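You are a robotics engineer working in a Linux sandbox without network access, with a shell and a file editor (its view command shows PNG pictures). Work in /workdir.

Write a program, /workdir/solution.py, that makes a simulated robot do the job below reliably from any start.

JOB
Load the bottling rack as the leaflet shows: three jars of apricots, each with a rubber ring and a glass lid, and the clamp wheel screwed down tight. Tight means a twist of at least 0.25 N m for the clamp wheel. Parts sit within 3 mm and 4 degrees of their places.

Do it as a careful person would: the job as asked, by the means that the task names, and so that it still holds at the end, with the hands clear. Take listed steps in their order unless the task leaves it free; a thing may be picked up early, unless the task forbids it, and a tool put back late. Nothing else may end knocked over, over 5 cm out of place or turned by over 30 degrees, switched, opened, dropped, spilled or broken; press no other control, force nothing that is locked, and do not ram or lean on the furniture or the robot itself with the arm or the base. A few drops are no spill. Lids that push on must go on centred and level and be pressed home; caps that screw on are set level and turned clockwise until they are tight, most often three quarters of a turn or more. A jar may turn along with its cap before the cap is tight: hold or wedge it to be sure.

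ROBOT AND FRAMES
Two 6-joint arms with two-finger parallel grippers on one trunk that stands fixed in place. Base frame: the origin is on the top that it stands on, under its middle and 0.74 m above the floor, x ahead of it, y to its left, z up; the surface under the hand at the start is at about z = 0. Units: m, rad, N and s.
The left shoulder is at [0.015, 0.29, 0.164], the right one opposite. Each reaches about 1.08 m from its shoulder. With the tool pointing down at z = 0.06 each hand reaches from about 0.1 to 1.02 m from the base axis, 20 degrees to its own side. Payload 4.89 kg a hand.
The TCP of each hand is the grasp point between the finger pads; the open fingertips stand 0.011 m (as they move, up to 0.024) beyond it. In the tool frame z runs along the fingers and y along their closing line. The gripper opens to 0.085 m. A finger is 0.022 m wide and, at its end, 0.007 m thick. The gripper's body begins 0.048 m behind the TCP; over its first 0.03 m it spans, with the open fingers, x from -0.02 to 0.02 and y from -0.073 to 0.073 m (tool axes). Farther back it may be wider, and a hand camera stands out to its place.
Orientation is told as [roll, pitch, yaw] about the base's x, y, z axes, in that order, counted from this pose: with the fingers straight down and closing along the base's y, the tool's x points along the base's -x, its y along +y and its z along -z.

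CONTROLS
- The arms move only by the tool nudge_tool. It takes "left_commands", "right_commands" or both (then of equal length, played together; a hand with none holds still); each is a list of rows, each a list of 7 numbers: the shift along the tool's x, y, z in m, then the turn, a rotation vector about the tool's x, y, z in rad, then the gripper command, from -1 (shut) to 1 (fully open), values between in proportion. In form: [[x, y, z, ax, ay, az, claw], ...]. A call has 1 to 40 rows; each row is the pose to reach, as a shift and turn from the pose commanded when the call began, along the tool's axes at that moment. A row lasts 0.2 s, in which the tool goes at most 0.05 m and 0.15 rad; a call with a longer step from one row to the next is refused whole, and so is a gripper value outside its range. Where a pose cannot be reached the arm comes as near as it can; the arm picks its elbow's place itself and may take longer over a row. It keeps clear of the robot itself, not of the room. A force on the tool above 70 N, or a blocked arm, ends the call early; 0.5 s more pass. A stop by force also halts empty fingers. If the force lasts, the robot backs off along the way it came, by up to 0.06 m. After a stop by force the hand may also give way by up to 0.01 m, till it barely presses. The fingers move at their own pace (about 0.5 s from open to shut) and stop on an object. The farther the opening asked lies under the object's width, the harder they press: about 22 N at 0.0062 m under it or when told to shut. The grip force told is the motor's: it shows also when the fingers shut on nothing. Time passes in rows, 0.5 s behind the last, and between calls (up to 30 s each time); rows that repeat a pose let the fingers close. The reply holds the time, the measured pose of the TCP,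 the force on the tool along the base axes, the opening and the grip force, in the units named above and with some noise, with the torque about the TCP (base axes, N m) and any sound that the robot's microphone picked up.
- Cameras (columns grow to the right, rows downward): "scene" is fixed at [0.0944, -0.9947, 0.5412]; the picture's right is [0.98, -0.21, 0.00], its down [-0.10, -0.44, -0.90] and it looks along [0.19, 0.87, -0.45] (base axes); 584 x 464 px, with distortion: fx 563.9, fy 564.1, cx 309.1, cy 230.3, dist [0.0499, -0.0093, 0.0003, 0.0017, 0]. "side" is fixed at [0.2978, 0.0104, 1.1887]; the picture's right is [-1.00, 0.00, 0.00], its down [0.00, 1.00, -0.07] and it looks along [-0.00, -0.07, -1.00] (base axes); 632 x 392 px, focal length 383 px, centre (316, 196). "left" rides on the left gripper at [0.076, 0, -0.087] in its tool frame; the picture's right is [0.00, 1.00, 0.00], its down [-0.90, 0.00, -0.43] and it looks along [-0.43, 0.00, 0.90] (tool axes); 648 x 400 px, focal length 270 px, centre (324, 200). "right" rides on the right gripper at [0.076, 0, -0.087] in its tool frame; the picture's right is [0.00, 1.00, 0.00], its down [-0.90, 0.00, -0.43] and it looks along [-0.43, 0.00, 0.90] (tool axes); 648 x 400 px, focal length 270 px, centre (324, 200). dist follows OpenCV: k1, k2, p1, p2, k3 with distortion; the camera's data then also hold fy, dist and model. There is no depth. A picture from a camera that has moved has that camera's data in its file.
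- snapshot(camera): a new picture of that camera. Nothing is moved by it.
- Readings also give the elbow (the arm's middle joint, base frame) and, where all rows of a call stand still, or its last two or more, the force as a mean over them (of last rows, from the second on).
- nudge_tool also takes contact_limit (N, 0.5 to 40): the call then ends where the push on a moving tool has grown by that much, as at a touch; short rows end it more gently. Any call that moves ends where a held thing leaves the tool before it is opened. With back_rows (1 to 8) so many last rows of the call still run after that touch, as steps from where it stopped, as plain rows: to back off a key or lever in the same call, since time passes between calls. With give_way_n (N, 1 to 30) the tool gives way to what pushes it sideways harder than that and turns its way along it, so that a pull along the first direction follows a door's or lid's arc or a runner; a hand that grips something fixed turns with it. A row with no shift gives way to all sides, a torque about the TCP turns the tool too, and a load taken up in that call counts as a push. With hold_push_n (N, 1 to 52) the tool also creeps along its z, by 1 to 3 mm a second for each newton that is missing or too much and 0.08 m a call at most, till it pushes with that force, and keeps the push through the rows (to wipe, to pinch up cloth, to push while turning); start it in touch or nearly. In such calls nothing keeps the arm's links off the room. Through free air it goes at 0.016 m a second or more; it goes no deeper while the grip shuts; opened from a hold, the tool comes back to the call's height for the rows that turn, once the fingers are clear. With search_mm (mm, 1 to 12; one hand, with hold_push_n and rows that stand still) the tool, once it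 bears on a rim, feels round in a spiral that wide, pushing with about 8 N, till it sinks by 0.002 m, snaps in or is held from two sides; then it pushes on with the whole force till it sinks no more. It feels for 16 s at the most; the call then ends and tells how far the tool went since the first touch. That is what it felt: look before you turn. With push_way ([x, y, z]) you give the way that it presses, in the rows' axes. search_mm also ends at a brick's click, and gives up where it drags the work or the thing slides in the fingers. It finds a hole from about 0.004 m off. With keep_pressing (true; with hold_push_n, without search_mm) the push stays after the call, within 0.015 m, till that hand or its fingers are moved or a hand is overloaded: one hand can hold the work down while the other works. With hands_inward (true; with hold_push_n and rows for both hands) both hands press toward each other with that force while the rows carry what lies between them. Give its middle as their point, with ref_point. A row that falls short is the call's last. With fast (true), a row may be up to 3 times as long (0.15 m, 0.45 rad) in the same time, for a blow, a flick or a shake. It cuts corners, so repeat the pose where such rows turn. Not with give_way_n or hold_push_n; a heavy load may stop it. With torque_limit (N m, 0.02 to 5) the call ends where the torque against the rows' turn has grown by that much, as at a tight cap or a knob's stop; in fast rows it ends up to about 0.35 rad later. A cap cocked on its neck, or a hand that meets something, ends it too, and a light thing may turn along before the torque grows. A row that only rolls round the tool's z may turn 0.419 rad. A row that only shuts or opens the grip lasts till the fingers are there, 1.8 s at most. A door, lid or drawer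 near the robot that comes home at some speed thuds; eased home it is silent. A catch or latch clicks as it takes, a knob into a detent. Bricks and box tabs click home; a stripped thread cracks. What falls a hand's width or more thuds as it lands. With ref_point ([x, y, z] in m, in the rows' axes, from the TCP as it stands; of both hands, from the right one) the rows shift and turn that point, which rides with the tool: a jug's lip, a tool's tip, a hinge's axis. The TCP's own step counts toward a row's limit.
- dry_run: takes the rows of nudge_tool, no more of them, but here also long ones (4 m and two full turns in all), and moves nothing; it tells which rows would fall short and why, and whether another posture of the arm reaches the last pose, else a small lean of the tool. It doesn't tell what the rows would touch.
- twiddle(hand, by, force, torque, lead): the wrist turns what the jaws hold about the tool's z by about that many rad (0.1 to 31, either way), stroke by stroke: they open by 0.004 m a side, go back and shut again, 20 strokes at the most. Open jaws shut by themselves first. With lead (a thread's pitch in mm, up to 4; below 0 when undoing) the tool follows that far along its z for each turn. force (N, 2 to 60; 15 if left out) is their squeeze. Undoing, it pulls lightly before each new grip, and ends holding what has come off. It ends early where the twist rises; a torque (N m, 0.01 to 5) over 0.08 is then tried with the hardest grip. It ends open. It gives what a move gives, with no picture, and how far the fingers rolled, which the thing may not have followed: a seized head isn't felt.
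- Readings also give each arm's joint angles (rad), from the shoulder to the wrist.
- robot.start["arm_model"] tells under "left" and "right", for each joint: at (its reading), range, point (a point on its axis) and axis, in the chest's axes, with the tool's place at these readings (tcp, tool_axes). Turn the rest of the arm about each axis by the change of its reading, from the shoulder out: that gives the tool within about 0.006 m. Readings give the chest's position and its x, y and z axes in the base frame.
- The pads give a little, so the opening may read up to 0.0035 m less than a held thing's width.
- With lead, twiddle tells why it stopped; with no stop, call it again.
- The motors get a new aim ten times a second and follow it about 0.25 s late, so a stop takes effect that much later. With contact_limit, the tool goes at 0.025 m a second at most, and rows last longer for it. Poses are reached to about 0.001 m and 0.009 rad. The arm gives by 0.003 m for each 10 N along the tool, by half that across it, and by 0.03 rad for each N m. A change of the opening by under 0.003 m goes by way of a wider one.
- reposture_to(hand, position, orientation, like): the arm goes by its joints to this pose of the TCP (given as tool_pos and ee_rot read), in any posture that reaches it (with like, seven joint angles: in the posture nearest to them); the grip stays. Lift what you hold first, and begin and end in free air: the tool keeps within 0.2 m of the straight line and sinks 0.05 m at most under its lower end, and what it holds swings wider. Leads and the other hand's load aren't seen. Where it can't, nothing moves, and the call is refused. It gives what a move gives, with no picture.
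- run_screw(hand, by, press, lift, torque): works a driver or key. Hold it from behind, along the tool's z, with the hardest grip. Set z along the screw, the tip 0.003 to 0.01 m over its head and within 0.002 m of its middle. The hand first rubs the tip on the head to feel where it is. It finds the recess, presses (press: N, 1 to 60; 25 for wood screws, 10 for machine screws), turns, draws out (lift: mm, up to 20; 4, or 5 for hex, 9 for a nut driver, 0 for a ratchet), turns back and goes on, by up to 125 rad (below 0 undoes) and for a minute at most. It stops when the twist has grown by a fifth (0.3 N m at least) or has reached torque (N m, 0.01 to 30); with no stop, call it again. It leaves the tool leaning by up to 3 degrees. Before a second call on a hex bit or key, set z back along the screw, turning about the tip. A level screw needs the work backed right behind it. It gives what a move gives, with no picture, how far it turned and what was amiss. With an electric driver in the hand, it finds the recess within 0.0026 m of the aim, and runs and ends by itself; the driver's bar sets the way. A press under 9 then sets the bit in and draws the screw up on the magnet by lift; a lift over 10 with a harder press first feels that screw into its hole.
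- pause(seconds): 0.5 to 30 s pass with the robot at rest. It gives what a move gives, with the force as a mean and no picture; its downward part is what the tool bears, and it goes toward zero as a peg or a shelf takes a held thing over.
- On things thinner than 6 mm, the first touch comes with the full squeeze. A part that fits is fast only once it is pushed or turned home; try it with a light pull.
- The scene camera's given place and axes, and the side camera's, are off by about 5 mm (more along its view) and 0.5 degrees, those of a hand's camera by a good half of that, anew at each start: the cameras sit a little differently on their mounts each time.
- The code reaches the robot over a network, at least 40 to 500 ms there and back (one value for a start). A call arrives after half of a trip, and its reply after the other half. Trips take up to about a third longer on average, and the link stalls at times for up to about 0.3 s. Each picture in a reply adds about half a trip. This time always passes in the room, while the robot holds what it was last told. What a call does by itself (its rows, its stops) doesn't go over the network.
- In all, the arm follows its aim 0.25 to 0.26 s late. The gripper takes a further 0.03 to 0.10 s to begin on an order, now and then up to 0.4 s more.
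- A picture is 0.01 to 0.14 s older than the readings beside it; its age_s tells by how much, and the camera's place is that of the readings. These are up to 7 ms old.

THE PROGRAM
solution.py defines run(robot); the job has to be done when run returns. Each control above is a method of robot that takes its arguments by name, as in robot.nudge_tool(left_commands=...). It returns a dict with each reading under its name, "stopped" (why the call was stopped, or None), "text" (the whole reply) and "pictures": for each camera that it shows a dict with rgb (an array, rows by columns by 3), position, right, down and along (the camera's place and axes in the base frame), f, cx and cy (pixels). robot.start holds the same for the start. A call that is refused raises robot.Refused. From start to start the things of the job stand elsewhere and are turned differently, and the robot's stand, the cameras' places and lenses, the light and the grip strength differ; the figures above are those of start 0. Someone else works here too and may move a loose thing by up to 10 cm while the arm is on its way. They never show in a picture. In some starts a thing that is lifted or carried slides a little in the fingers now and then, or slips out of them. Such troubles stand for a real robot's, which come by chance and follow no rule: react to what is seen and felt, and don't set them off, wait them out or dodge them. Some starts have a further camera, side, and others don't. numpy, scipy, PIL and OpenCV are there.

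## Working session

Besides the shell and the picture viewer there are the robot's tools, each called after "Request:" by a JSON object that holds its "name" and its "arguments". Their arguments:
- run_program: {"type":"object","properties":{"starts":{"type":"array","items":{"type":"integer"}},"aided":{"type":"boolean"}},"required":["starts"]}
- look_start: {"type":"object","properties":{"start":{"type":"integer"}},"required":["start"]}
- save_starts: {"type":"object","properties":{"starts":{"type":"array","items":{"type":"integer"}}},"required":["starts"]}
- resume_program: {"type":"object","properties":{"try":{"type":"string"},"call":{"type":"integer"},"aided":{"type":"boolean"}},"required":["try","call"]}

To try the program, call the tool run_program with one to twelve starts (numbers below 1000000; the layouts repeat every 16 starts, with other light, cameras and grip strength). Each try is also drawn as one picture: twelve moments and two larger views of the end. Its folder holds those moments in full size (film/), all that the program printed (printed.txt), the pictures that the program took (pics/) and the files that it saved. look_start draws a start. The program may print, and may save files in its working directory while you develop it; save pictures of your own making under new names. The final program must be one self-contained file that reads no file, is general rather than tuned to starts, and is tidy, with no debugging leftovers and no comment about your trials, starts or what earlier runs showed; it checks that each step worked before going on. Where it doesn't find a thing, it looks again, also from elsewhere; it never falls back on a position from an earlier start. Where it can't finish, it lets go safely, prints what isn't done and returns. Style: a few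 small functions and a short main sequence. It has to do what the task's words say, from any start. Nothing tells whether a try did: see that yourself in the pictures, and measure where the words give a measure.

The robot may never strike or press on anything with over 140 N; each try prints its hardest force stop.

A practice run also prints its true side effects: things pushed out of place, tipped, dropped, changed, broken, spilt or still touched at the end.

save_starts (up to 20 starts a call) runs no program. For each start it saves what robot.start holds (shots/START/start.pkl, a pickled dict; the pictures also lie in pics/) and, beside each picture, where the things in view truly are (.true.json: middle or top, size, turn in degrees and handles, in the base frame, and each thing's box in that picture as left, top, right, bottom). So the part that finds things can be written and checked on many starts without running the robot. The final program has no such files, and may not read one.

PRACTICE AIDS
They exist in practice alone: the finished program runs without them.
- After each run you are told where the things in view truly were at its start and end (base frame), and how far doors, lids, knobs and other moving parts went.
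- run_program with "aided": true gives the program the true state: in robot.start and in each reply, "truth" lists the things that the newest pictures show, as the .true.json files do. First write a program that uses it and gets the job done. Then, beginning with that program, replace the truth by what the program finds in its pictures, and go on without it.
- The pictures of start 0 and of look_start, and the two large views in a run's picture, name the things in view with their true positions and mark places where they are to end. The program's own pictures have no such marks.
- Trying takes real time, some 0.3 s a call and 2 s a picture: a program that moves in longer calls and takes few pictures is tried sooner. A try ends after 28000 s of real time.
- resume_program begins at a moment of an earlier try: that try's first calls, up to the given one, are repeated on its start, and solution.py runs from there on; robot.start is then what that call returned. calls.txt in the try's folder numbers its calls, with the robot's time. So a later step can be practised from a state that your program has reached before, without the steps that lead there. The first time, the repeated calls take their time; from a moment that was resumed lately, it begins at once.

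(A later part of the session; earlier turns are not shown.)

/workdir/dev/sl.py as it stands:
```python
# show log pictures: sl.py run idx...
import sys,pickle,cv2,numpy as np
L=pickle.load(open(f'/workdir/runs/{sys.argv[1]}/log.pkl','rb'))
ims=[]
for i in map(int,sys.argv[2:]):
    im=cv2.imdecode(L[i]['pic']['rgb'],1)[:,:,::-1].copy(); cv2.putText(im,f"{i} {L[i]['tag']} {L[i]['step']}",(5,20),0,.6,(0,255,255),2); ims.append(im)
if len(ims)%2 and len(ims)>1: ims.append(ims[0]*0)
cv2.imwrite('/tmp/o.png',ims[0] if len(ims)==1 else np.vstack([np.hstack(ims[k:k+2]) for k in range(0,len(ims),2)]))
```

Request:
{"name": "run_program", "arguments": {"starts": [0,1,2,3,4,5,6,8,9,12,13,15], "aided": true}}

```text
start 0: the program ran to its end; ended at 778 s after 367 calls; force stops 0; side effects: none; picture: runs/017_start0/film.png
truly, at the start (base frame, m): iron jar stand middle [0.346, 0.005, 0.05], turned -101.0 degrees; jar of apricots middle [0.297, -0.167, 0.034], turned -14.0 degrees; rubber ring middle [0.294, -0.272, 0.019], turned -115.0 degrees; glass lid middle [0.425, -0.404, 0.007], turned 126.0 degrees; jar of apricots middle [0.368, 0.347, 0.034], turned -65.0 degrees; rubber ring middle [0.258, -0.349, 0.019], turned -115.0 degrees; glass lid middle [0.433, -0.223, 0.007], turned -95.0 degrees; jar of apricots middle [0.158, 0.081, 0.034], turned 5.0 degrees; rubber ring middle [0.221, -0.426, 0.019], turned -115.0 degrees; glass lid middle [0.452, -0.503, 0.007], turned 159.0 degrees; clamp wheel middle [0.185, 0.23, 0.018], turned -99.0 degrees; leaflet middle [0.633, -0.155, 0.133], turned -85.0 degrees
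truly, at the end (base frame, m): iron jar stand middle [0.346, 0.004, 0.05], turned -101.0 degrees; jar of apricots middle [0.31, -0.035, 0.04], turned -71.0 degrees; rubber ring middle [0.397, -0.006, 0.067], turned -63.0 degrees; glass lid middle [0.33, 0.053, 0.076], turned -126.0 degrees; jar of apricots middle [0.396, -0.006, 0.04], turned -121.0 degrees; rubber ring middle [0.329, 0.053, 0.067], turned 70.0 degrees; glass lid middle [0.397, -0.006, 0.076], turned -77.0 degrees; jar of apricots middle [0.329, 0.053, 0.04], turned 143.0 degrees; rubber ring middle [0.31, -0.034, 0.067], turned -102.0 degrees; glass lid middle [0.31, -0.034, 0.076], turned -139.0 degrees; clamp wheel middle [0.346, 0.004, 0.101], turned -146.0 degrees; leaflet middle [0.633, -0.155, 0.133], turned -85.0 degrees
The rack is loaded and the wheel is tight.

start 1: the program ran to its end; ended at 767 s after 383 calls; force stops 0; side effects: none; picture: runs/017_start1/film.png
truly, at the start (base frame, m): iron jar stand middle [0.36, -0.026, 0.05], turned -88.0 degrees; jar of apricots middle [0.28, 0.123, 0.034], turned -118.0 degrees; rubber ring middle [0.177, -0.185, 0.019], turned -73.0 degrees; glass lid middle [0.437, -0.255, 0.007], turned 176.0 degrees; jar of apricots middle [0.165, 0.04, 0.034], turned 85.0 degrees; rubber ring middle [0.201, -0.266, 0.019], turned -73.0 degrees; glass lid middle [0.21, -0.069, 0.007], turned 163.0 degrees; jar of apricots middle [0.262, 0.333, 0.034], turned 74.0 degrees; rubber ring middle [0.225, -0.348, 0.019], turned -73.0 degrees; glass lid middle [0.333, -0.206, 0.007], turned 162.0 degrees; clamp wheel middle [0.397, 0.286, 0.018], turned -163.0 degrees; leaflet middle [0.641, 0.065, 0.133], turned -95.0 degrees
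truly, at the end (base frame, m): iron jar stand middle [0.359, -0.027, 0.05], turned -88.0 degrees; jar of apricots middle [0.332, 0.018, 0.04], turned -71.0 degrees; rubber ring middle [0.41, -0.025, 0.067], turned -16.0 degrees; glass lid middle [0.334, -0.071, 0.076], turned 121.0 degrees; jar of apricots middle [0.41, -0.025, 0.04], turned 66.0 degrees; rubber ring middle [0.333, 0.018, 0.067], turned 107.0 degrees; glass lid middle [0.41, -0.025, 0.076], turned -166.0 degrees; jar of apricots middle [0.334, -0.072, 0.04], turned -77.0 degrees; rubber ring middle [0.334, -0.073, 0.067], turned -97.0 degrees; glass lid middle [0.333, 0.018, 0.076], turned -24.0 degrees; clamp wheel middle [0.359, -0.027, 0.101], turned 128.0 degrees; leaflet middle [0.641, 0.065, 0.133], turned -95.0 degrees; ring rest middle [0.201, -0.266, 0.009], turned -73.0 degrees
The rack is loaded and the wheel is tight.

start 2: the program ran to its end; ended at 786 s after 349 calls; force stops 0; side effects: none; picture: runs/017_start2/film.png
truly, at the start (base frame, m): iron jar stand middle [0.304, -0.002, 0.05], turned -45.0 degrees; jar of apricots middle [0.281, 0.485, 0.034], turned -59.0 degrees; rubber ring middle [0.222, -0.207, 0.019], turned -93.0 degrees; glass lid middle [0.316, -0.402, 0.007], turned -129.0 degrees; jar of apricots middle [0.454, 0.333, 0.034], turned -151.0 degrees; rubber ring middle [0.218, -0.292, 0.019], turned -93.0 degrees; glass lid middle [0.416, -0.468, 0.007], turned 125.0 degrees; jar of apricots middle [0.402, 0.172, 0.034], turned -85.0 degrees; rubber ring middle [0.214, -0.377, 0.019], turned -93.0 degrees; glass lid middle [0.332, -0.287, 0.007], turned -131.0 degrees; clamp wheel middle [0.168, 0.234, 0.018], turned -127.0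 degrees; leaflet middle [0.581, -0.009, 0.133], turned -99.0 degrees
truly, at the end (base frame, m): iron jar stand middle [0.303, -0.003, 0.05], turned -45.0 degrees; jar of apricots middle [0.316, -0.053, 0.04], turned -152.0 degrees; rubber ring middle [0.339, 0.033, 0.067], turned -2.0 degrees; glass lid middle [0.252, 0.008, 0.076], turned 107.0 degrees; jar of apricots middle [0.252, 0.009, 0.04], turned -58.0 degrees; rubber ring middle [0.252, 0.009, 0.067], turned 147.0 degrees; glass lid middle [0.316, -0.053, 0.076], turned 99.0 degrees; jar of apricots middle [0.339, 0.034, 0.04], turned -87.0 degrees; rubber ring middle [0.315, -0.053, 0.067], turned -49.0 degrees; glass lid middle [0.34, 0.034, 0.076], turned -42.0 degrees; clamp wheel middle [0.303, -0.003, 0.101], turned -175.0 degrees; leaflet middle [0.581, -0.009, 0.133], turned -99.0 degrees
The rack is loaded and the wheel is tight.

start 3: the program ran to its end; ended at 972 s after 436 calls; force stops 0; side effects: none; picture: runs/017_start3/film.png
truly, at the start (base frame, m): iron jar stand middle [0.259, 0.197, 0.05], turned 11.0 degrees; jar of apricots middle [0.064, 0.558, 0.034], turned -1.0 degrees; rubber ring middle [0.263, 0.02, 0.019], turned -97.0 degrees; glass lid middle [0.366, -0.086, 0.007], turned 178.0 degrees; jar of apricots middle [0.229, 0.397, 0.034], turned 61.0 degrees; rubber ring middle [0.253, -0.065, 0.019], turned -97.0 degrees; glass lid middle [0.446, -0.244, 0.007], turned 37.0 degrees; jar of apricots middle [0.223, 0.641, 0.034], turned 12.0 degrees; rubber ring middle [0.243, -0.149, 0.019], turned -97.0 degrees; glass lid middle [0.424, -0.007, 0.007], turned -98.0 degrees; clamp wheel middle [0.391, 0.403, 0.018], turned -180.0 degrees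; leaflet middle [0.632, 0.145, 0.133], turned -94.0 degrees; ring rest middle [0.253, -0.065, 0.009], turned -97.0 degrees
truly, at the end (base frame, m): iron jar stand middle [0.257, 0.198, 0.05], turned 11.0 degrees; jar of apricots middle [0.217, 0.164, 0.04], turned 174.0 degrees; rubber ring middle [0.308, 0.18, 0.067], turned -45.0 degrees; glass lid middle [0.307, 0.18, 0.076], turned 143.0 degrees; jar of apricots middle [0.247, 0.249, 0.04], turned 98.0 degrees; rubber ring middle [0.217, 0.163, 0.067], turned 59.0 degrees; glass lid middle [0.247, 0.25, 0.076], turned 123.0 degrees; jar of apricots middle [0.307, 0.18, 0.04], turned -93.0 degrees; rubber ring middle [0.247, 0.25, 0.067], turned -66.0 degrees; glass lid middle [0.217, 0.164, 0.076], turned 77.0 degrees; clamp wheel middle [0.257, 0.198, 0.101], turned 128.0 degrees; ring rest middle [0.253, -0.065, 0.009], turned -97.0 degrees
The rack is loaded and the wheel is tight.

start 4: the program ran to its end; ended at 958 s after 495 calls; force stops 0; side effects: none; picture: runs/017_start4/film.png
truly, at the start (base frame, m): iron jar stand middle [0.216, 0.086, 0.05], turned -74.0 degrees; jar of apricots middle [0.348, -0.183, 0.034], turned -96.0 degrees; rubber ring middle [0.221, -0.176, 0.019], turned -91.0 degrees; glass lid middle [0.126, -0.249, 0.007], turned 101.0 degrees; jar of apricots middle [0.128, 0.278, 0.034], turned 119.0 degrees; rubber ring middle [0.219, -0.261, 0.019], turned -91.0 degrees; glass lid middle [0.377, 0.023, 0.007], turned 6.0 degrees; jar of apricots middle [0.263, 0.346, 0.034], turned 126.0 degrees; rubber ring middle [0.218, -0.346, 0.019], turned -91.0 degrees; glass lid middle [0.348, -0.466, 0.007], turned 35.0 degrees; clamp wheel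 middle [0.522, 0.26, 0.018], turned 55.0 degrees; leaflet middle [0.572, -0.063, 0.133], turned -97.0 degrees
truly, at the end (base frame, m): iron jar stand middle [0.124, 0.108, 0.05], turned -74.0 degrees; jar of apricots middle [0.175, 0.123, 0.04], turned -70.0 degrees; rubber ring middle [0.174, 0.123, 0.068], turned -29.0 degrees; glass lid middle [0.126, -0.249, 0.007], turned 101.0 degrees; rubber ring middle [0.088, 0.146, 0.068], turned -75.0 degrees; glass lid middle [0.377, 0.023, 0.007], turned 6.0 degrees; jar of apricots middle [0.112, 0.058, 0.04], turned 20.0 degrees; rubber ring middle [0.083, 0.005, 0.005], turned 141.0 degrees; glass lid middle [0.348, -0.466, 0.007], turned 35.0 degrees; clamp wheel middle [0.522, 0.26, 0.018], turned 55.0 degrees
Stopped: no ring could be fetched and seated. Not done: ring 3, lid 1, lid 2, lid 3, wheel 1, tightening the wheel.

start 5: the program ran to its end; ended at 664 s after 387 calls; force stops 0; side effects: none; picture: runs/017_start5/film.png
truly, at the start (base frame, m): iron jar stand middle [0.305, 0.0, 0.05], turned -90.0 degrees; jar of apricots middle [0.187, 0.299, 0.034], turned -69.0 degrees; rubber ring middle [0.352, -0.206, 0.019], turned -68.0 degrees; glass lid middle [0.437, 0.051, 0.007], turned -89.0 degrees; jar of apricots middle [0.141, -0.002, 0.034], turned -83.0 degrees; rubber ring middle [0.384, -0.285, 0.019], turned -68.0 degrees; glass lid middle [0.205, -0.135, 0.007], turned 2.0 degrees; jar of apricots middle [0.475, 0.234, 0.034], turned 15.0 degrees; rubber ring middle [0.416, -0.364, 0.019], turned -68.0 degrees; glass lid middle [0.094, -0.232, 0.007], turned 58.0 degrees; clamp wheel middle [0.326, 0.227, 0.018], turned -95.0 degrees; leaflet middle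 [0.644, 0.014, 0.133], turned -90.0 degrees; ring rest middle [0.384, -0.285, 0.009], turned -68.0 degrees
truly, at the end (base frame, m): iron jar stand middle [0.305, 0.0, 0.05], turned -90.0 degrees; jar of apricots middle [0.279, -0.045, 0.04], turned 109.0 degrees; rubber ring middle [0.278, -0.046, 0.068], turned -133.0 degrees; glass lid middle [0.199, 0.0, 0.01], turned -133.0 degrees; jar of apricots middle [0.278, 0.045, 0.04], turned 170.0 degrees; rubber ring middle [0.278, 0.045, 0.068], turned 79.0 degrees; glass lid middle [0.358, 0.001, 0.076], turned -29.0 degrees; jar of apricots middle [0.357, 0.001, 0.04], turned 0.0 degrees; rubber ring middle [0.358, 0.0, 0.068], turned -11.0 degrees; glass lid middle [0.279, 0.045, 0.076], turned -124.0 degrees; clamp wheel middle [0.326, 0.227, 0.018], turned -95.0 degrees
Stopped: no lid could be fetched and seated. Not done: lid 3, wheel 1, tightening the wheel.

start 6: the program ran to its end; ended at 549 s after 325 calls; force stops 0; side effects: none; picture: runs/017_start6/film.png
truly, at the start (base frame, m): iron jar stand middle [0.279, -0.01, 0.05], turned -24.0 degrees; jar of apricots middle [0.342, 0.379, 0.034], turned 32.0 degrees; rubber ring middle [0.206, -0.199, 0.019], turned -71.0 degrees; glass lid middle [0.404, -0.185, 0.007], turned -5.0 degrees; jar of apricots middle [0.129, 0.173, 0.034], turned -149.0 degrees; rubber ring middle [0.234, -0.279, 0.019], turned -71.0 degrees; glass lid middle [0.359, -0.295, 0.007], turned -168.0 degrees; jar of apricots middle [0.157, 0.27, 0.034], turned 7.0 degrees; rubber ring middle [0.263, -0.359, 0.019], turned -71.0 degrees; glass lid middle [0.519, -0.281, 0.007], turned 4.0 degrees; clamp wheel middle [0.388, 0.2, 0.018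], turned 86.0 degrees; leaflet middle [0.623, 0.056, 0.133], turned -81.0 degrees
truly, at the end (base frame, m): iron jar stand middle [0.279, -0.01, 0.05], turned -24.0 degrees; jar of apricots middle [0.228, -0.015, 0.04], turned 143.0 degrees; rubber ring middle [0.31, -0.051, 0.068], turned -65.0 degrees; glass lid middle [0.31, -0.051, 0.076], turned -14.0 degrees; jar of apricots middle [0.31, -0.051, 0.04], turned 96.0 degrees; rubber ring middle [0.301, 0.037, 0.068], turned 52.0 degrees; glass lid middle [0.301, 0.037, 0.076], turned -56.0 degrees; jar of apricots middle [0.301, 0.038, 0.04], turned -17.0 degrees; rubber ring middle [0.228, -0.015, 0.068], turned -160.0 degrees; glass lid middle [0.228, -0.015, 0.076], turned -111.0 degrees; clamp wheel middle [0.279, -0.01, 0.106], turned 47.0 degrees; leaflet middle [0.623, 0.056, 0.133], turned -81.0 degrees; ring rest middle [0.234, -0.279, 0.009], turned -71.0 degrees
Stopped: the wheel doesn't sit right. Not done: wheel 1, tightening the wheel.

start 8: the program ran to its end; ended at 740 s after 356 calls; force stops 0; side effects: none; picture: runs/017_start8/film.png
truly, at the start (base frame, m): iron jar stand middle [0.302, 0.041, 0.05], turned -91.0 degrees; jar of apricots middle [0.446, -0.055, 0.034], turned -103.0 degrees; rubber ring middle [0.314, -0.119, 0.019], turned -102.0 degrees; glass lid middle [0.303, -0.426, 0.007], turned -127.0 degrees; jar of apricots middle [0.15, 0.098, 0.034], turned -84.0 degrees; rubber ring middle [0.297, -0.202, 0.019], turned -102.0 degrees; glass lid middle [0.464, -0.201, 0.007], turned -80.0 degrees; jar of apricots middle [0.412, 0.429, 0.034], turned -117.0 degrees; rubber ring middle [0.28, -0.285, 0.019], turned -102.0 degrees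; glass lid middle [0.061, -0.239, 0.007], turned -94.0 degrees; clamp wheel middle [0.357, 0.272, 0.018], turned 136.0 degrees; leaflet middle [0.626, 0.155, 0.133], turned -97.0 degrees
truly, at the end (base frame, m): iron jar stand middle [0.301, 0.04, 0.05], turned -91.0 degrees; jar of apricots middle [0.353, 0.038, 0.04], turned -105.0 degrees; rubber ring middle [0.352, 0.038, 0.067], turned -58.0 degrees; glass lid middle [0.274, -0.004, 0.076], turned -53.0 degrees; jar of apricots middle [0.275, 0.085, 0.04], turned -55.0 degrees; rubber ring middle [0.275, 0.085, 0.067], turned 68.0 degrees; glass lid middle [0.276, 0.085, 0.076], turned 70.0 degrees; jar of apricots middle [0.273, -0.004, 0.04], turned 107.0 degrees; rubber ring middle [0.273, -0.004, 0.067], turned -137.0 degrees; glass lid middle [0.352, 0.037, 0.076], turned -34.0 degrees; clamp wheel middle [0.301, 0.04, 0.101], turned 105.0 degrees; ring rest middle [0.297, -0.202, 0.009], turned -102.0 degrees; leaflet middle [0.626, 0.155, 0.133], turned -97.0 degrees
solution.py:261: RuntimeWarning: invalid value encountered in arccos
  spread = np.arccos(radius / np.hypot(*eye[:2]))
The rack is loaded and the wheel is tight.

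start 9: the program ran to its end; ended at 784 s after 371 calls; force stops 0; side effects: none; picture: runs/017_start9/film.png
truly, at the start (base frame, m): iron jar stand middle [0.275, -0.018, 0.05], turned -91.0 degrees; jar of apricots middle [0.151, 0.184, 0.034], turned 81.0 degrees; rubber ring middle [0.224, -0.177, 0.019], turned -101.0 degrees; glass lid middle [0.282, -0.479, 0.007], turned 9.0 degrees; jar of apricots middle [0.4, 0.393, 0.034], turned 90.0 degrees; rubber ring middle [0.208, -0.261, 0.019], turned -101.0 degrees; glass lid middle [0.33, -0.346, 0.007], turned -60.0 degrees; jar of apricots middle [0.264, 0.379, 0.034], turned 83.0 degrees; rubber ring middle [0.191, -0.344, 0.019], turned -101.0 degrees; glass lid middle [0.421, -0.204, 0.007], turned -130.0 degrees; clamp wheel middle [0.339, 0.223, 0.018], turned 105.0 degrees; leaflet middle [0.577, 0.081, 0.133], turned -95.0 degrees
truly, at the end (base frame, m): iron jar stand middle [0.273, -0.019, 0.05], turned -91.0 degrees; jar of apricots middle [0.248, 0.026, 0.04], turned 110.0 degrees; rubber ring middle [0.325, -0.02, 0.067], turned -132.0 degrees; glass lid middle [0.246, -0.063, 0.076], turned -36.0 degrees; jar of apricots middle [0.325, -0.019, 0.04], turned 44.0 degrees; rubber ring middle [0.249, 0.025, 0.067], turned -87.0 degrees; glass lid middle [0.248, 0.026, 0.076], turned -45.0 degrees; jar of apricots middle [0.246, -0.063, 0.04], turned 67.0 degrees; rubber ring middle [0.246, -0.063, 0.067], turned -91.0 degrees; glass lid middle [0.324, -0.02, 0.076], turned -100.0 degrees; clamp wheel middle [0.273, -0.019, 0.101], turned 71.0 degrees; leaflet middle [0.577, 0.081, 0.133], turned -95.0 degrees; ring rest middle [0.208, -0.261, 0.009], turned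 -101.0 degrees
The rack is loaded and the wheel is tight.

start 12: the program ran to its end; ended at 681 s after 339 calls; force stops 0; side effects: none; picture: runs/017_start12/film.png
truly, at the start (base frame, m): iron jar stand middle [0.261, -0.032, 0.05], turned 85.0 degrees; jar of apricots middle [0.448, -0.06, 0.034], turned 22.0 degrees; rubber ring middle [0.261, -0.197, 0.019], turned -94.0 degrees; glass lid middle [0.11, -0.176, 0.007], turned -145.0 degrees; jar of apricots middle [0.15, 0.179, 0.034], turned -132.0 degrees; rubber ring middle [0.255, -0.282, 0.019], turned -94.0 degrees; glass lid middle [0.415, -0.359, 0.007], turned -11.0 degrees; jar of apricots middle [0.151, 0.325, 0.034], turned -30.0 degrees; rubber ring middle [0.25, -0.367, 0.019], turned -94.0 degrees; glass lid middle [0.387, -0.442, 0.007], turned 4.0 degrees; clamp wheel middle [0.387, 0.212, 0.018], turned -107.0 degrees; leaflet middle [0.613, -0.107, 0.133], turned -94.0 degrees; ring rest middle [0.255, -0.282, 0.009], turned -94.0 degrees
truly, at the end (base frame, m): iron jar stand middle [0.261, -0.032, 0.05], turned 84.0 degrees; jar of apricots middle [0.291, 0.01, 0.04], turned 32.0 degrees; rubber ring middle [0.291, 0.01, 0.067], turned -104.0 degrees; glass lid middle [0.292, 0.009, 0.076], turned -30.0 degrees; jar of apricots middle [0.21, -0.027, 0.04], turned -48.0 degrees; rubber ring middle [0.21, -0.028, 0.067], turned 152.0 degrees; glass lid middle [0.21, -0.027, 0.076], turned -123.0 degrees; jar of apricots middle [0.281, -0.079, 0.04], turned -80.0 degrees; rubber ring middle [0.282, -0.08, 0.067], turned -72.0 degrees; glass lid middle [0.281, -0.079, 0.076], turned -18.0 degrees; clamp wheel middle [0.261, -0.032, 0.101], turned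 -128.0 degrees; ring rest middle [0.255, -0.282, 0.009], turned -94.0 degrees; leaflet middle [0.613, -0.107, 0.133], turned -94.0 degrees
The rack is loaded and the wheel is tight.

start 13: the program ran to its end; ended at 713 s after 364 calls; force stops 0; side effects: none; picture: runs/017_start13/film.png
truly, at the start (base frame, m): iron jar stand middle [0.324, 0.082, 0.05], turned -97.0 degrees; jar of apricots middle [0.482, 0.457, 0.034], turned -134.0 degrees; rubber ring middle [0.237, -0.077, 0.019], turned -90.0 degrees; glass lid middle [0.147, 0.072, 0.007], turned 125.0 degrees; jar of apricots middle [0.177, 0.238, 0.034], turned 94.0 degrees; rubber ring middle [0.237, -0.162, 0.019], turned -90.0 degrees; glass lid middle [0.414, -0.374, 0.007], turned -100.0 degrees; jar of apricots middle [0.23, 0.418, 0.034], turned -95.0 degrees; rubber ring middle [0.236, -0.247, 0.019], turned -90.0 degrees; glass lid middle [0.36, -0.218, 0.007], turned -60.0 degrees; clamp wheel middle [0.353, 0.271, 0.018], turned 76.0 degrees; leaflet middle [0.549, 0.168, 0.133], turned -90.0 degrees; ring rest middle [0.237, -0.162, 0.009], turned -90.0 degrees
truly, at the end (base frame, m): iron jar stand middle [0.324, 0.082, 0.05], turned -97.0 degrees; jar of apricots middle [0.303, 0.131, 0.04], turned -66.0 degrees; rubber ring middle [0.376, 0.074, 0.067], turned -137.0 degrees; glass lid middle [0.375, 0.075, 0.076], turned 162.0 degrees; jar of apricots middle [0.376, 0.075, 0.04], turned 45.0 degrees; rubber ring middle [0.304, 0.131, 0.067], turned -57.0 degrees; glass lid middle [0.291, 0.041, 0.076], turned -31.0 degrees; jar of apricots middle [0.291, 0.039, 0.04], turned -103.0 degrees; rubber ring middle [0.292, 0.04, 0.067], turned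 -145.0 degrees; glass lid middle [0.304, 0.131, 0.076], turned 85.0 degrees; clamp wheel middle [0.324, 0.082, 0.101], turned 35.0 degrees; leaflet middle [0.549, 0.168, 0.133], turned -90.0 degrees; ring rest middle [0.237, -0.162, 0.009], turned -90.0 degrees
The rack is loaded and the wheel is tight.

start 15: the program ran to its end; ended at 719 s after 380 calls; force stops 0; side effects: none; picture: runs/017_start15/film.png
truly, at the start (base frame, m): iron jar stand middle [0.252, -0.076, 0.05], turned 139.0 degrees; jar of apricots middle [0.206, 0.141, 0.034], turned 125.0 degrees; rubber ring middle [0.296, -0.332, 0.019], turned -85.0 degrees; glass lid middle [0.111, -0.304, 0.007], turned -175.0 degrees; jar of apricots middle [0.095, 0.146, 0.034], turned -27.0 degrees; rubber ring middle [0.303, -0.417, 0.019], turned -85.0 degrees; glass lid middle [0.51, -0.415, 0.007], turned 136.0 degrees; jar of apricots middle [0.146, 0.32, 0.034], turned -173.0 degrees; rubber ring middle [0.31, -0.501, 0.019], turned -85.0 degrees; glass lid middle [0.42, -0.275, 0.007], turned 11.0 degrees; clamp wheel middle [0.356, 0.151, 0.018], turned 115.0 degrees; leaflet middle [0.609, -0.026, 0.133], turned -94.0 degrees; ring rest middle [0.303, -0.417, 0.009], turned -85.0 degrees
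truly, at the end (base frame, m): iron jar stand middle [0.345, -0.079, 0.05], turned 139.0 degrees; jar of apricots middle [0.329, -0.03, 0.04], turned -95.0 degrees; rubber ring middle [0.397, -0.089, 0.068], turned -44.0 degrees; glass lid middle [0.312, -0.119, 0.076], turned 22.0 degrees; jar of apricots middle [0.397, -0.088, 0.04], turned -8.0 degrees; rubber ring middle [0.329, -0.031, 0.068], turned 79.0 degrees; glass lid middle [0.329, -0.031, 0.076], turned -115.0 degrees; jar of apricots middle [0.311, -0.118, 0.04], turned 132.0 degrees; rubber ring middle [0.312, -0.118, 0.068], turned -131.0 degrees; glass lid middle [0.397, -0.089, 0.076], turned 15.0 degrees; clamp wheel middle [0.345, -0.079, 0.106], turned 105.0 degrees; leaflet middle [0.609, -0.026, 0.133], turned -94.0 degrees
Stopped: the wheel doesn't sit right. Not done: wheel 1, tightening the wheel.
```

```bash
cd /workdir; for s in 6 15; do echo "--- $s"; sed -n '/== wheel/,$p' runs/017_start$s/trace.txt | cut -c1-170; done; echo; for d in runs/017_*; do grep -h "is_seated wheel\|tighten wheel" $d/trace.txt | cut -c1-130; done
```

```text
--- 6
  504 == wheel 0
  504 plan_pick left [ 0.39 -0.59  0.04 -0.01  0.  ] at 388.0 200.0 41.0
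  512   [41] pick wheel q 0.90 at 388.4 200.7 0.0 d 0.2 0.7 0.0 tilt 0.0 | err 0.4 0.7 0.0 ttilt 0
  521   [42] pick wheel q 0.67 at 388.4 200.4 0.0 d 0.0 -0.3 0.0 tilt 0.0 | err 0.4 0.4 0.0 ttilt 0
  524 pick held -0.5 -0.0 40.6 w 0.0356
  528   [43] place wheel q 0.42 at 304.2 -44.9 120.1 d 0.0 -0.0 -0.1 tilt 0.2 | err 0.2 -0.8 0.1 ttilt 0
  528   [43] find_seat stand q 0.25 at 281.8 -10.8 0.0 d 2.4 1.6 0.0 tilt 0.0 | err 1.8 -0.8 -0.0 ttilt 0
  536   move lower left at 278.6 -9.3 140.4 off -0.2 0.2 20.0 F [-0.4, -0.3, -1.5] Tz 0.01 w 0.0356 the force on the tool changed by as much 
  542   move lower left at 279.6 -9.9 128.2 off 1.0 -0.6 -12.2 F [-0.2, -1.1, -4.3] Tz 0.01 w 0.0356 it sank and bears again, or is held from ['the left tool went since t
  542 lower True 0.8 -0.4 -0.2
  546   [44] is_seated wheel q 0.40 at 279.8 -10.1 87.7 d 0.7 0.4 0.0 tilt 0.0 | err 0.8 -0.1 -0.3 ttilt 0
  548   move run left at 278.1 -11.3 341.7 off -1.7 -2.1 1.7 F [-0.3, -0.3, -0.1] Tz -0.02 w 0.0851  
--- 15
  673 == wheel 0
  673 plan_pick left [ 0.4  -0.73  0.04 -0.13  0.  ] at 358.0 152.0 41.0
  677   [46] pick wheel q 0.88 at 356.6 150.9 0.0 d 1.1 -0.6 0.0 tilt 0.0 | err 0.6 -0.1 0.0 ttilt 0
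  689   [47] pick wheel q 0.69 at 356.7 150.8 0.0 d 0.1 -0.1 0.0 tilt 0.0 | err 0.7 -0.2 0.0 ttilt 0
  693 pick held -0.3 0.0 41.1 w 0.036
  697   [48] place wheel q 0.40 at 376.3 -110.7 119.0 d -0.0 -0.0 -0.0 tilt 0.3 | err 0.4 -0.6 -0.0 ttilt 0
  697   [48] find_seat stand q 0.30 at 344.6 -78.6 0.0 d -0.1 0.3 0.0 tilt 0.0 | err -0.4 0.4 -0.0 ttilt 0
  706   move lower left at 343.6 -79.5 140.6 off -0.8 -0.5 19.8 F [-0.1, 0.5, -2.6] Tz 0.02 w 0.036 the force on the tool changed by as much 
  710   move lower left at 344.8 -78.8 128.6 off 1.2 0.7 -12.0 F [1.7, -0.9, -2.7] Tz 0.03 w 0.036 it sank and bears again, or is held from ['the left tool went since the
  710 lower True 0.4 0.2 -0.2
  714   move let_go left at 347.2 -78.6 190.7 off 2.4 0.2 2.1 F [0.1, -0.3, -0.1] Tz 0.01 w 0.0522  
  716   [49] is_seated wheel q 0.38 at 344.7 -78.8 87.7 d 0.0 0.1 0.0 tilt 0.0 | err -0.3 0.2 -0.3 ttilt 0
  718   move run left at 343.2 -78.5 339.1 off -3.8 0.1 -0.9 F [-0.2, -0.3, 0.1] Tz -0.02 w 0.085  

  564   [45] is_seated wheel q 0.49 at 346.3 4.5 87.7 d 0.8 0.4 0.0 tilt 0.0 | err 0.3 -0.5 -0.3 ttilt 0
  566   [46] tighten wheel q 0.48 at 346.3 4.6 87.7 d 0.7 0.4 0.0 tilt 0.0 | err 0.3 -0.4 -0.3 ttilt 0
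  774   [47] tighten wheel q 0.49 at 345.8 4.6 83.5 d -0.4 -0.1 -0.2 tilt 0.0 | err -0.2 0.6 0.5 ttilt 0
  588   [46] is_seated wheel q 0.47 at 359.3 -27.3 87.7 d -1.3 -1.6 0.0 tilt 0.0 | err 0.3 -0.3 -0.3 ttilt 0
  590   [47] tighten wheel q 0.51 at 359.4 -27.4 87.7 d -1.2 -1.8 0.0 tilt 0.0 | err 0.4 -0.4 -0.3 ttilt 0
  764   [48] tighten wheel q 0.58 at 358.5 -26.4 83.7 d -0.9 1.1 0.0 tilt 0.0 | err -0.5 0.6 0.7 ttilt 0
  495   [43] is_seated wheel q 0.40 at 261.8 -31.8 87.7 d -0.2 -0.4 0.0 tilt 0.0 | err 0.8 0.2 -0.3 ttilt 0
  497   [44] tighten wheel q 0.45 at 262.0 -31.7 87.7 d -0.0 -0.5 0.0 tilt 0.0 | err 1.0 0.3 -0.3 ttilt 0
  678   [45] tighten wheel q 0.49 at 260.9 -32.3 83.3 d -1.1 0.5 -0.4 tilt 0.0 | err -0.1 -0.3 0.3 ttilt 0
  534   [43] is_seated wheel q 0.53 at 324.5 82.1 87.7 d 0.9 0.2 0.0 tilt 0.0 | err 0.5 0.1 -0.3 ttilt 0
  536   [44] tighten wheel q 0.44 at 324.4 82.2 87.7 d 0.8 0.2 0.0 tilt 0.0 | err 0.4 0.2 -0.3 ttilt 0
  710   [45] tighten wheel q 0.53 at 323.6 81.4 84.1 d -0.8 -0.9 0.4 tilt 0.0 | err -0.4 -0.6 1.1 ttilt 0
  716   [49] is_seated wheel q 0.38 at 344.7 -78.8 87.7 d 0.0 0.1 0.0 tilt 0.0 | err -0.3 0.2 -0.3 ttilt 0
  599   [44] is_seated wheel q 0.44 at 304.9 -2.1 87.7 d 1.7 -0.1 0.0 tilt 0.0 | err 0.9 -0.1 -0.3 ttilt 0
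  602   [45] tighten wheel q 0.47 at 305.1 -2.3 87.7 d 1.7 -0.3 0.0 tilt 0.0 | err 1.1 -0.3 -0.3 ttilt 0
  782   [46] tighten wheel q 0.51 at 302.8 -3.5 83.5 d -2.5 0.7 -0.2 tilt 0.0 | err -0.2 -0.5 0.5 ttilt 0
  783   [59] is_seated wheel q 0.49 at 259.5 196.9 87.7 d 1.6 0.8 0.0 tilt 0.0 | err 0.5 -0.1 -0.3 ttilt 0
  786   [60] tighten wheel q 0.42 at 259.8 197.0 87.7 d 1.9 1.1 0.0 tilt 0.0 | err 0.8 0.0 -0.3 ttilt 0
  969   [61] tighten wheel q 0.42 at 257.3 197.9 83.9 d -2.6 -0.0 0.2 tilt 0.0 | err 0.3 -0.1 0.9 ttilt 0
  546   [44] is_seated wheel q 0.40 at 279.8 -10.1 87.7 d 0.7 0.4 0.0 tilt 0.0 | err 0.8 -0.1 -0.3 ttilt 0
  556   [49] is_seated wheel q 0.43 at 302.1 40.7 87.7 d 1.2 -0.7 0.0 tilt 0.0 | err 0.1 -0.3 -0.3 ttilt 0
  559   [50] tighten wheel q 0.44 at 302.0 40.9 87.7 d 1.0 -0.5 0.0 tilt 0.0 | err -0.0 -0.1 -0.3 ttilt 0
  736   [51] tighten wheel q 0.55 at 300.7 39.6 83.6 d -1.2 -1.2 -0.1 tilt 0.0 | err -0.3 -0.4 0.6 ttilt 0
  592   [45] is_seated wheel q 0.53 at 274.6 -17.7 87.7 d 0.1 0.2 0.0 tilt 0.0 | err -0.4 0.3 -0.3 ttilt 0
  595   [46] tighten wheel q 0.47 at 275.1 -17.9 87.7 d 0.6 -0.0 0.0 tilt 0.0 | err 0.1 0.1 -0.3 ttilt 0
  781   [47] tighten wheel q 0.55 at 273.2 -18.6 83.4 d -1.8 -0.7 -0.3 tilt 0.0 | err 0.2 0.4 0.4 ttilt 0
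```

```bash
cd /workdir; echo "--- 5"; sed -n '/== lid 2/,$p' runs/017_start5/trace.txt | cut -c1-190 | head -30; echo "--- 4"; sed -n '/== ring 2/,$p' runs/017_start4/trace.txt | cut -c1-190 | head -40
```

```text
--- 5
  495 == lid 2
  495 plan_pick left [ 0.53 -0.78  0.02  0.26  0.  ] at 436.0 50.0 23.2
  502   [39] pick lid q 0.75 at 437.4 50.6 0.0 d -0.8 0.4 0.0 tilt 0.0 | err 0.4 -0.4 0.0 ttilt 0
  513   [40] pick lid q 0.71 at 437.2 50.2 0.0 d -0.1 -0.4 0.0 tilt 0.0 | err 0.2 -0.8 0.0 ttilt 0
  516 pick held 0.1 0.0 24.0 w 0.0544
  521   move travel left at 616.7 -54.5 145.9 off -0.1 2.4 1.9 F [-0.8, 0.1, -0.2] Tz 0.02 w 0.0544  
  521   [41] place lid q 0.73 at 616.9 -54.4 122.2 d -0.0 0.0 0.3 tilt 1.4 | err -0.2 -0.3 0.2 ttilt 0
  521   [41] find_seat stand q 0.18 at 656.1 31.4 0.0 d 2.1 -0.6 0.0 tilt 0.0 | err 351.1 31.4 0.0 ttilt 0
  523   move place left at 618.1 -56.4 297.8 off 1.4 -1.7 -2.2 F [0.0, -0.2, -0.6] Tz -0.02 w 0.0544  
  526   [43] place lid q 0.71 at 618.7 -58.4 121.4 d 0.0 0.0 0.1 tilt 1.4 | err -0.4 -0.3 0.4 ttilt 1
  526   [43] find_seat stand q 0.13 at 657.5 30.7 0.0 d 3.4 -1.3 0.0 tilt 0.0 | err 352.5 30.7 0.0 ttilt 0
  528   move place left at 618.6 -58.0 302.8 off -0.1 0.7 2.8 F [0.8, 0.1, -0.8] Tz -0.01 w 0.0544  
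  531   [45] place lid q 0.69 at 623.0 -59.7 118.2 d -0.0 0.0 -0.1 tilt 1.2 | err -0.1 0.4 0.2 ttilt 1
  531   [45] find_seat stand q 0.12 at 650.7 30.7 0.0 d -3.3 -1.3 0.0 tilt 0.0 | err 345.7 30.7 0.0 ttilt 0
  536   [47] place lid q 0.69 at 622.1 -60.0 121.3 d 0.0 -0.0 0.0 tilt 1.4 | err -0.1 -0.0 0.3 ttilt 1
  536   [47] find_seat stand q 0.14 at 651.7 32.8 0.0 d -2.3 0.8 0.0 tilt 0.0 | err 346.7 32.8 0.0 ttilt 0
  541   [49] place lid q 0.73 at 623.6 -58.2 118.8 d -0.0 -0.0 -0.1 tilt 1.3 | err -0.5 -0.2 -0.2 ttilt 1
  541   [49] find_seat stand q 0.12 at 650.9 31.3 0.0 d -3.1 -0.7 0.0 tilt 0.0 | err 345.9 31.3 0.0 ttilt 0
  543 place FAILED
  556   move set_aside left at 199.4 -0.1 29.7 off -0.7 0.0 15.7 F [-1.0, -0.2, 0.4] Tz 0.01 w 0.0544 the force on the tool changed by as much 
  560 set_aside done
  560 plan_pick left [ 0.45 -1.26  0.02 -0.09  0.  ] at 198.0 -4.0 23.2
  564   [52] pick lid q 0.64 at 199.5 -2.6 0.0 d 1.3 1.0 0.0 tilt 0.0 | err 0.5 -2.6 -3.0 ttilt 8
  572   move pick left at 199.6 -3.0 37.0 off 0.1 -0.4 13.8 F [-1.4, -0.8, 1.7] Tz 0.08 w 0.0702 the force on the tool changed by as much 
  576 pick FAILED
  576 plan_pick left [ 0.44 -1.25  0.02 -0.1   0.  ] at 198.0 -2.0 23.2
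  579   [53] pick lid q 0.65 at 199.5 -1.0 0.0 d -0.1 1.8 0.0 tilt 0.0 | err 0.5 -1.0 -3.0 ttilt 8
  586   move pick left at 198.3 -2.8 35.1 off -1.2 -1.8 11.9 F [-0.2, -0.1, -0.1] Tz 0.02 w 0.0706 the force on the tool changed by as much 
  590 pick FAILED
  590 plan_pick left [ 0.44 -1.25  0.02 -0.1   0.  ] at 198.0 -2.0 23.2
--- 4
  395 == ring 2
  395 plan_pick left [ 0.78 -1.37  0.03 -0.13  0.  ] at 218.0 -346.0 34.2
  399   [36] pick ring q 0.92 at 217.5 -345.6 17.5 d -0.5 -0.4 0.0 tilt 0.0 | err -0.5 0.4 0.0 ttilt 0
  411   [37] pick ring q 0.64 at 217.3 -345.9 17.5 d 0.3 -0.2 0.0 tilt 0.0 | err -0.7 0.1 0.0 ttilt 0
  414 pick held 0.4 -0.0 17.3 w 0.052
  419   [38] place ring q 0.47 at 78.3 26.2 120.6 d -0.0 0.0 0.3 tilt 1.8 | err -0.7 0.1 1.1 ttilt 1
  419   [38] find_seat stand q 0.25 at 121.3 107.6 0.0 d -2.0 -0.4 0.0 tilt 0.0 | err -2.7 -0.4 0.0 ttilt 0
  421   move place left at 79.8 27.0 298.1 off 1.8 1.3 -1.9 F [-0.7, 1.0, -0.8] Tz 0.0 w 0.052  
  424   [40] place ring q 0.58 at 70.1 32.5 122.7 d 0.0 -0.0 1.6 tilt 3.5 | err 0.2 -0.5 2.2 ttilt 1
  424   [40] find_seat stand q 0.23 at 121.2 108.3 0.0 d -2.0 0.3 0.0 tilt 0.0 | err -2.8 0.3 0.0 ttilt 0
  426 place FAILED
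  432   move travel left at 289.2 -52.5 114.3 off -1.1 -2.3 -0.7 F [-0.5, -0.8, 0.0] Tz -0.02 w 0.052  
  439   move set_aside left at 290.5 -50.5 21.0 off 0.2 -0.3 13.7 F [-0.8, -1.2, 0.6] Tz 0.03 w 0.052 the force on the tool changed by as much 
  444 set_aside done
  444 plan_pick left [ 0.52 -1.11  0.02  0.07  0.  ] at 290.9 -50.3 19.2
  448   move travel left at 293.6 -52.1 127.1 off 2.7 -1.8 0.1 F [0.0, -0.3, -0.4] Tz -0.01 w 0.0852  
  448   [43] pick ring q 0.82 at 291.2 -49.7 0.0 d 0.2 0.8 0.0 tilt 0.0 | err 0.2 -0.7 -0.5 ttilt 0
  458   [44] pick ring q 0.59 at 290.8 -50.1 0.0 d 0.0 -0.5 0.0 tilt 0.0 | err -0.2 -1.1 -0.5 ttilt 0
  461 pick held -0.1 0.0 20.7 w 0.0519
  467   move travel left at 75.5 25.7 141.4 off -2.2 -1.0 0.7 F [0.4, -0.3, 0.0] Tz 0.01 w 0.0528 the held thing left the tool; the comman 
  467   [45] place ring q 0.02 at 75.3 25.6 118.8 d 0.0 -0.0 -1.9 tilt 0.7 | err -7.7 20.6 115.3 ttilt 7
  467 place FAILED
  473   move travel left at 289.8 -49.8 117.5 off -0.1 0.1 2.5 F [-0.2, 0.1, -1.8] Tz -0.01 w 0.049  
  480   move set_aside left at 290.6 -49.9 21.1 off 0.7 0.0 10.4 F [-0.1, 0.4, 0.9] Tz 0.01 w 0.0487 the force on the tool changed by as much 
  483   move let_go left at 288.7 -49.6 125.3 off -1.9 0.3 -1.7 F [-0.4, 0.4, 0.4] Tz 0.02 w 0.071  
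  485 set_aside done
  485 plan_pick NONE
  485 plan_pick NONE
  489   move travel left at 450.7 98.4 342.7 off 0.7 -1.6 2.7 F [-0.2, -0.2, 0.0] Tz 0.0 w 0.0853  
  489 plan_pick NONE
  493 plan_pick NONE
  517   move travel right at 445.0 -98.9 340.9 off -5.0 1.1 0.9 F [0.1, -0.7, 0.2] Tz 0.01 w 0.0854  
  517 plan_pick NONE
  521   move travel right at 262.0 -81.1 338.2 off 2.0 -1.1 -1.8 F [0.4, 0.0, -0.2] Tz 0.01 w 0.0854  
  521 plan_pick NONE
  527   move travel right at 482.2 -447.8 341.0 off 2.2 2.2 1.0 F [0.3, 0.5, -0.3] Tz 0.01 w 0.0854  
  527 plan_pick NONE
  531 plan_pick NONE
  536   move travel right at 169.8 -701.9 337.8 off -0.2 -1.9 -2.2 F [-1.0, -0.2, 0.7] Tz -0.03 w 0.0854  
  536 plan_pick NONE
```

```bash
cd /workdir; python dev/sl.py 017_start5 39 40 41 42; cp /tmp/o.png /tmp/o1.png; python dev/sl.py 017_start4 38 39 40 45; cp /tmp/o.png /tmp/o2.png; python dev/sl.py 017_start6 43 44; cp /tmp/o.png /tmp/o3.png
```

```text
(no output)
```

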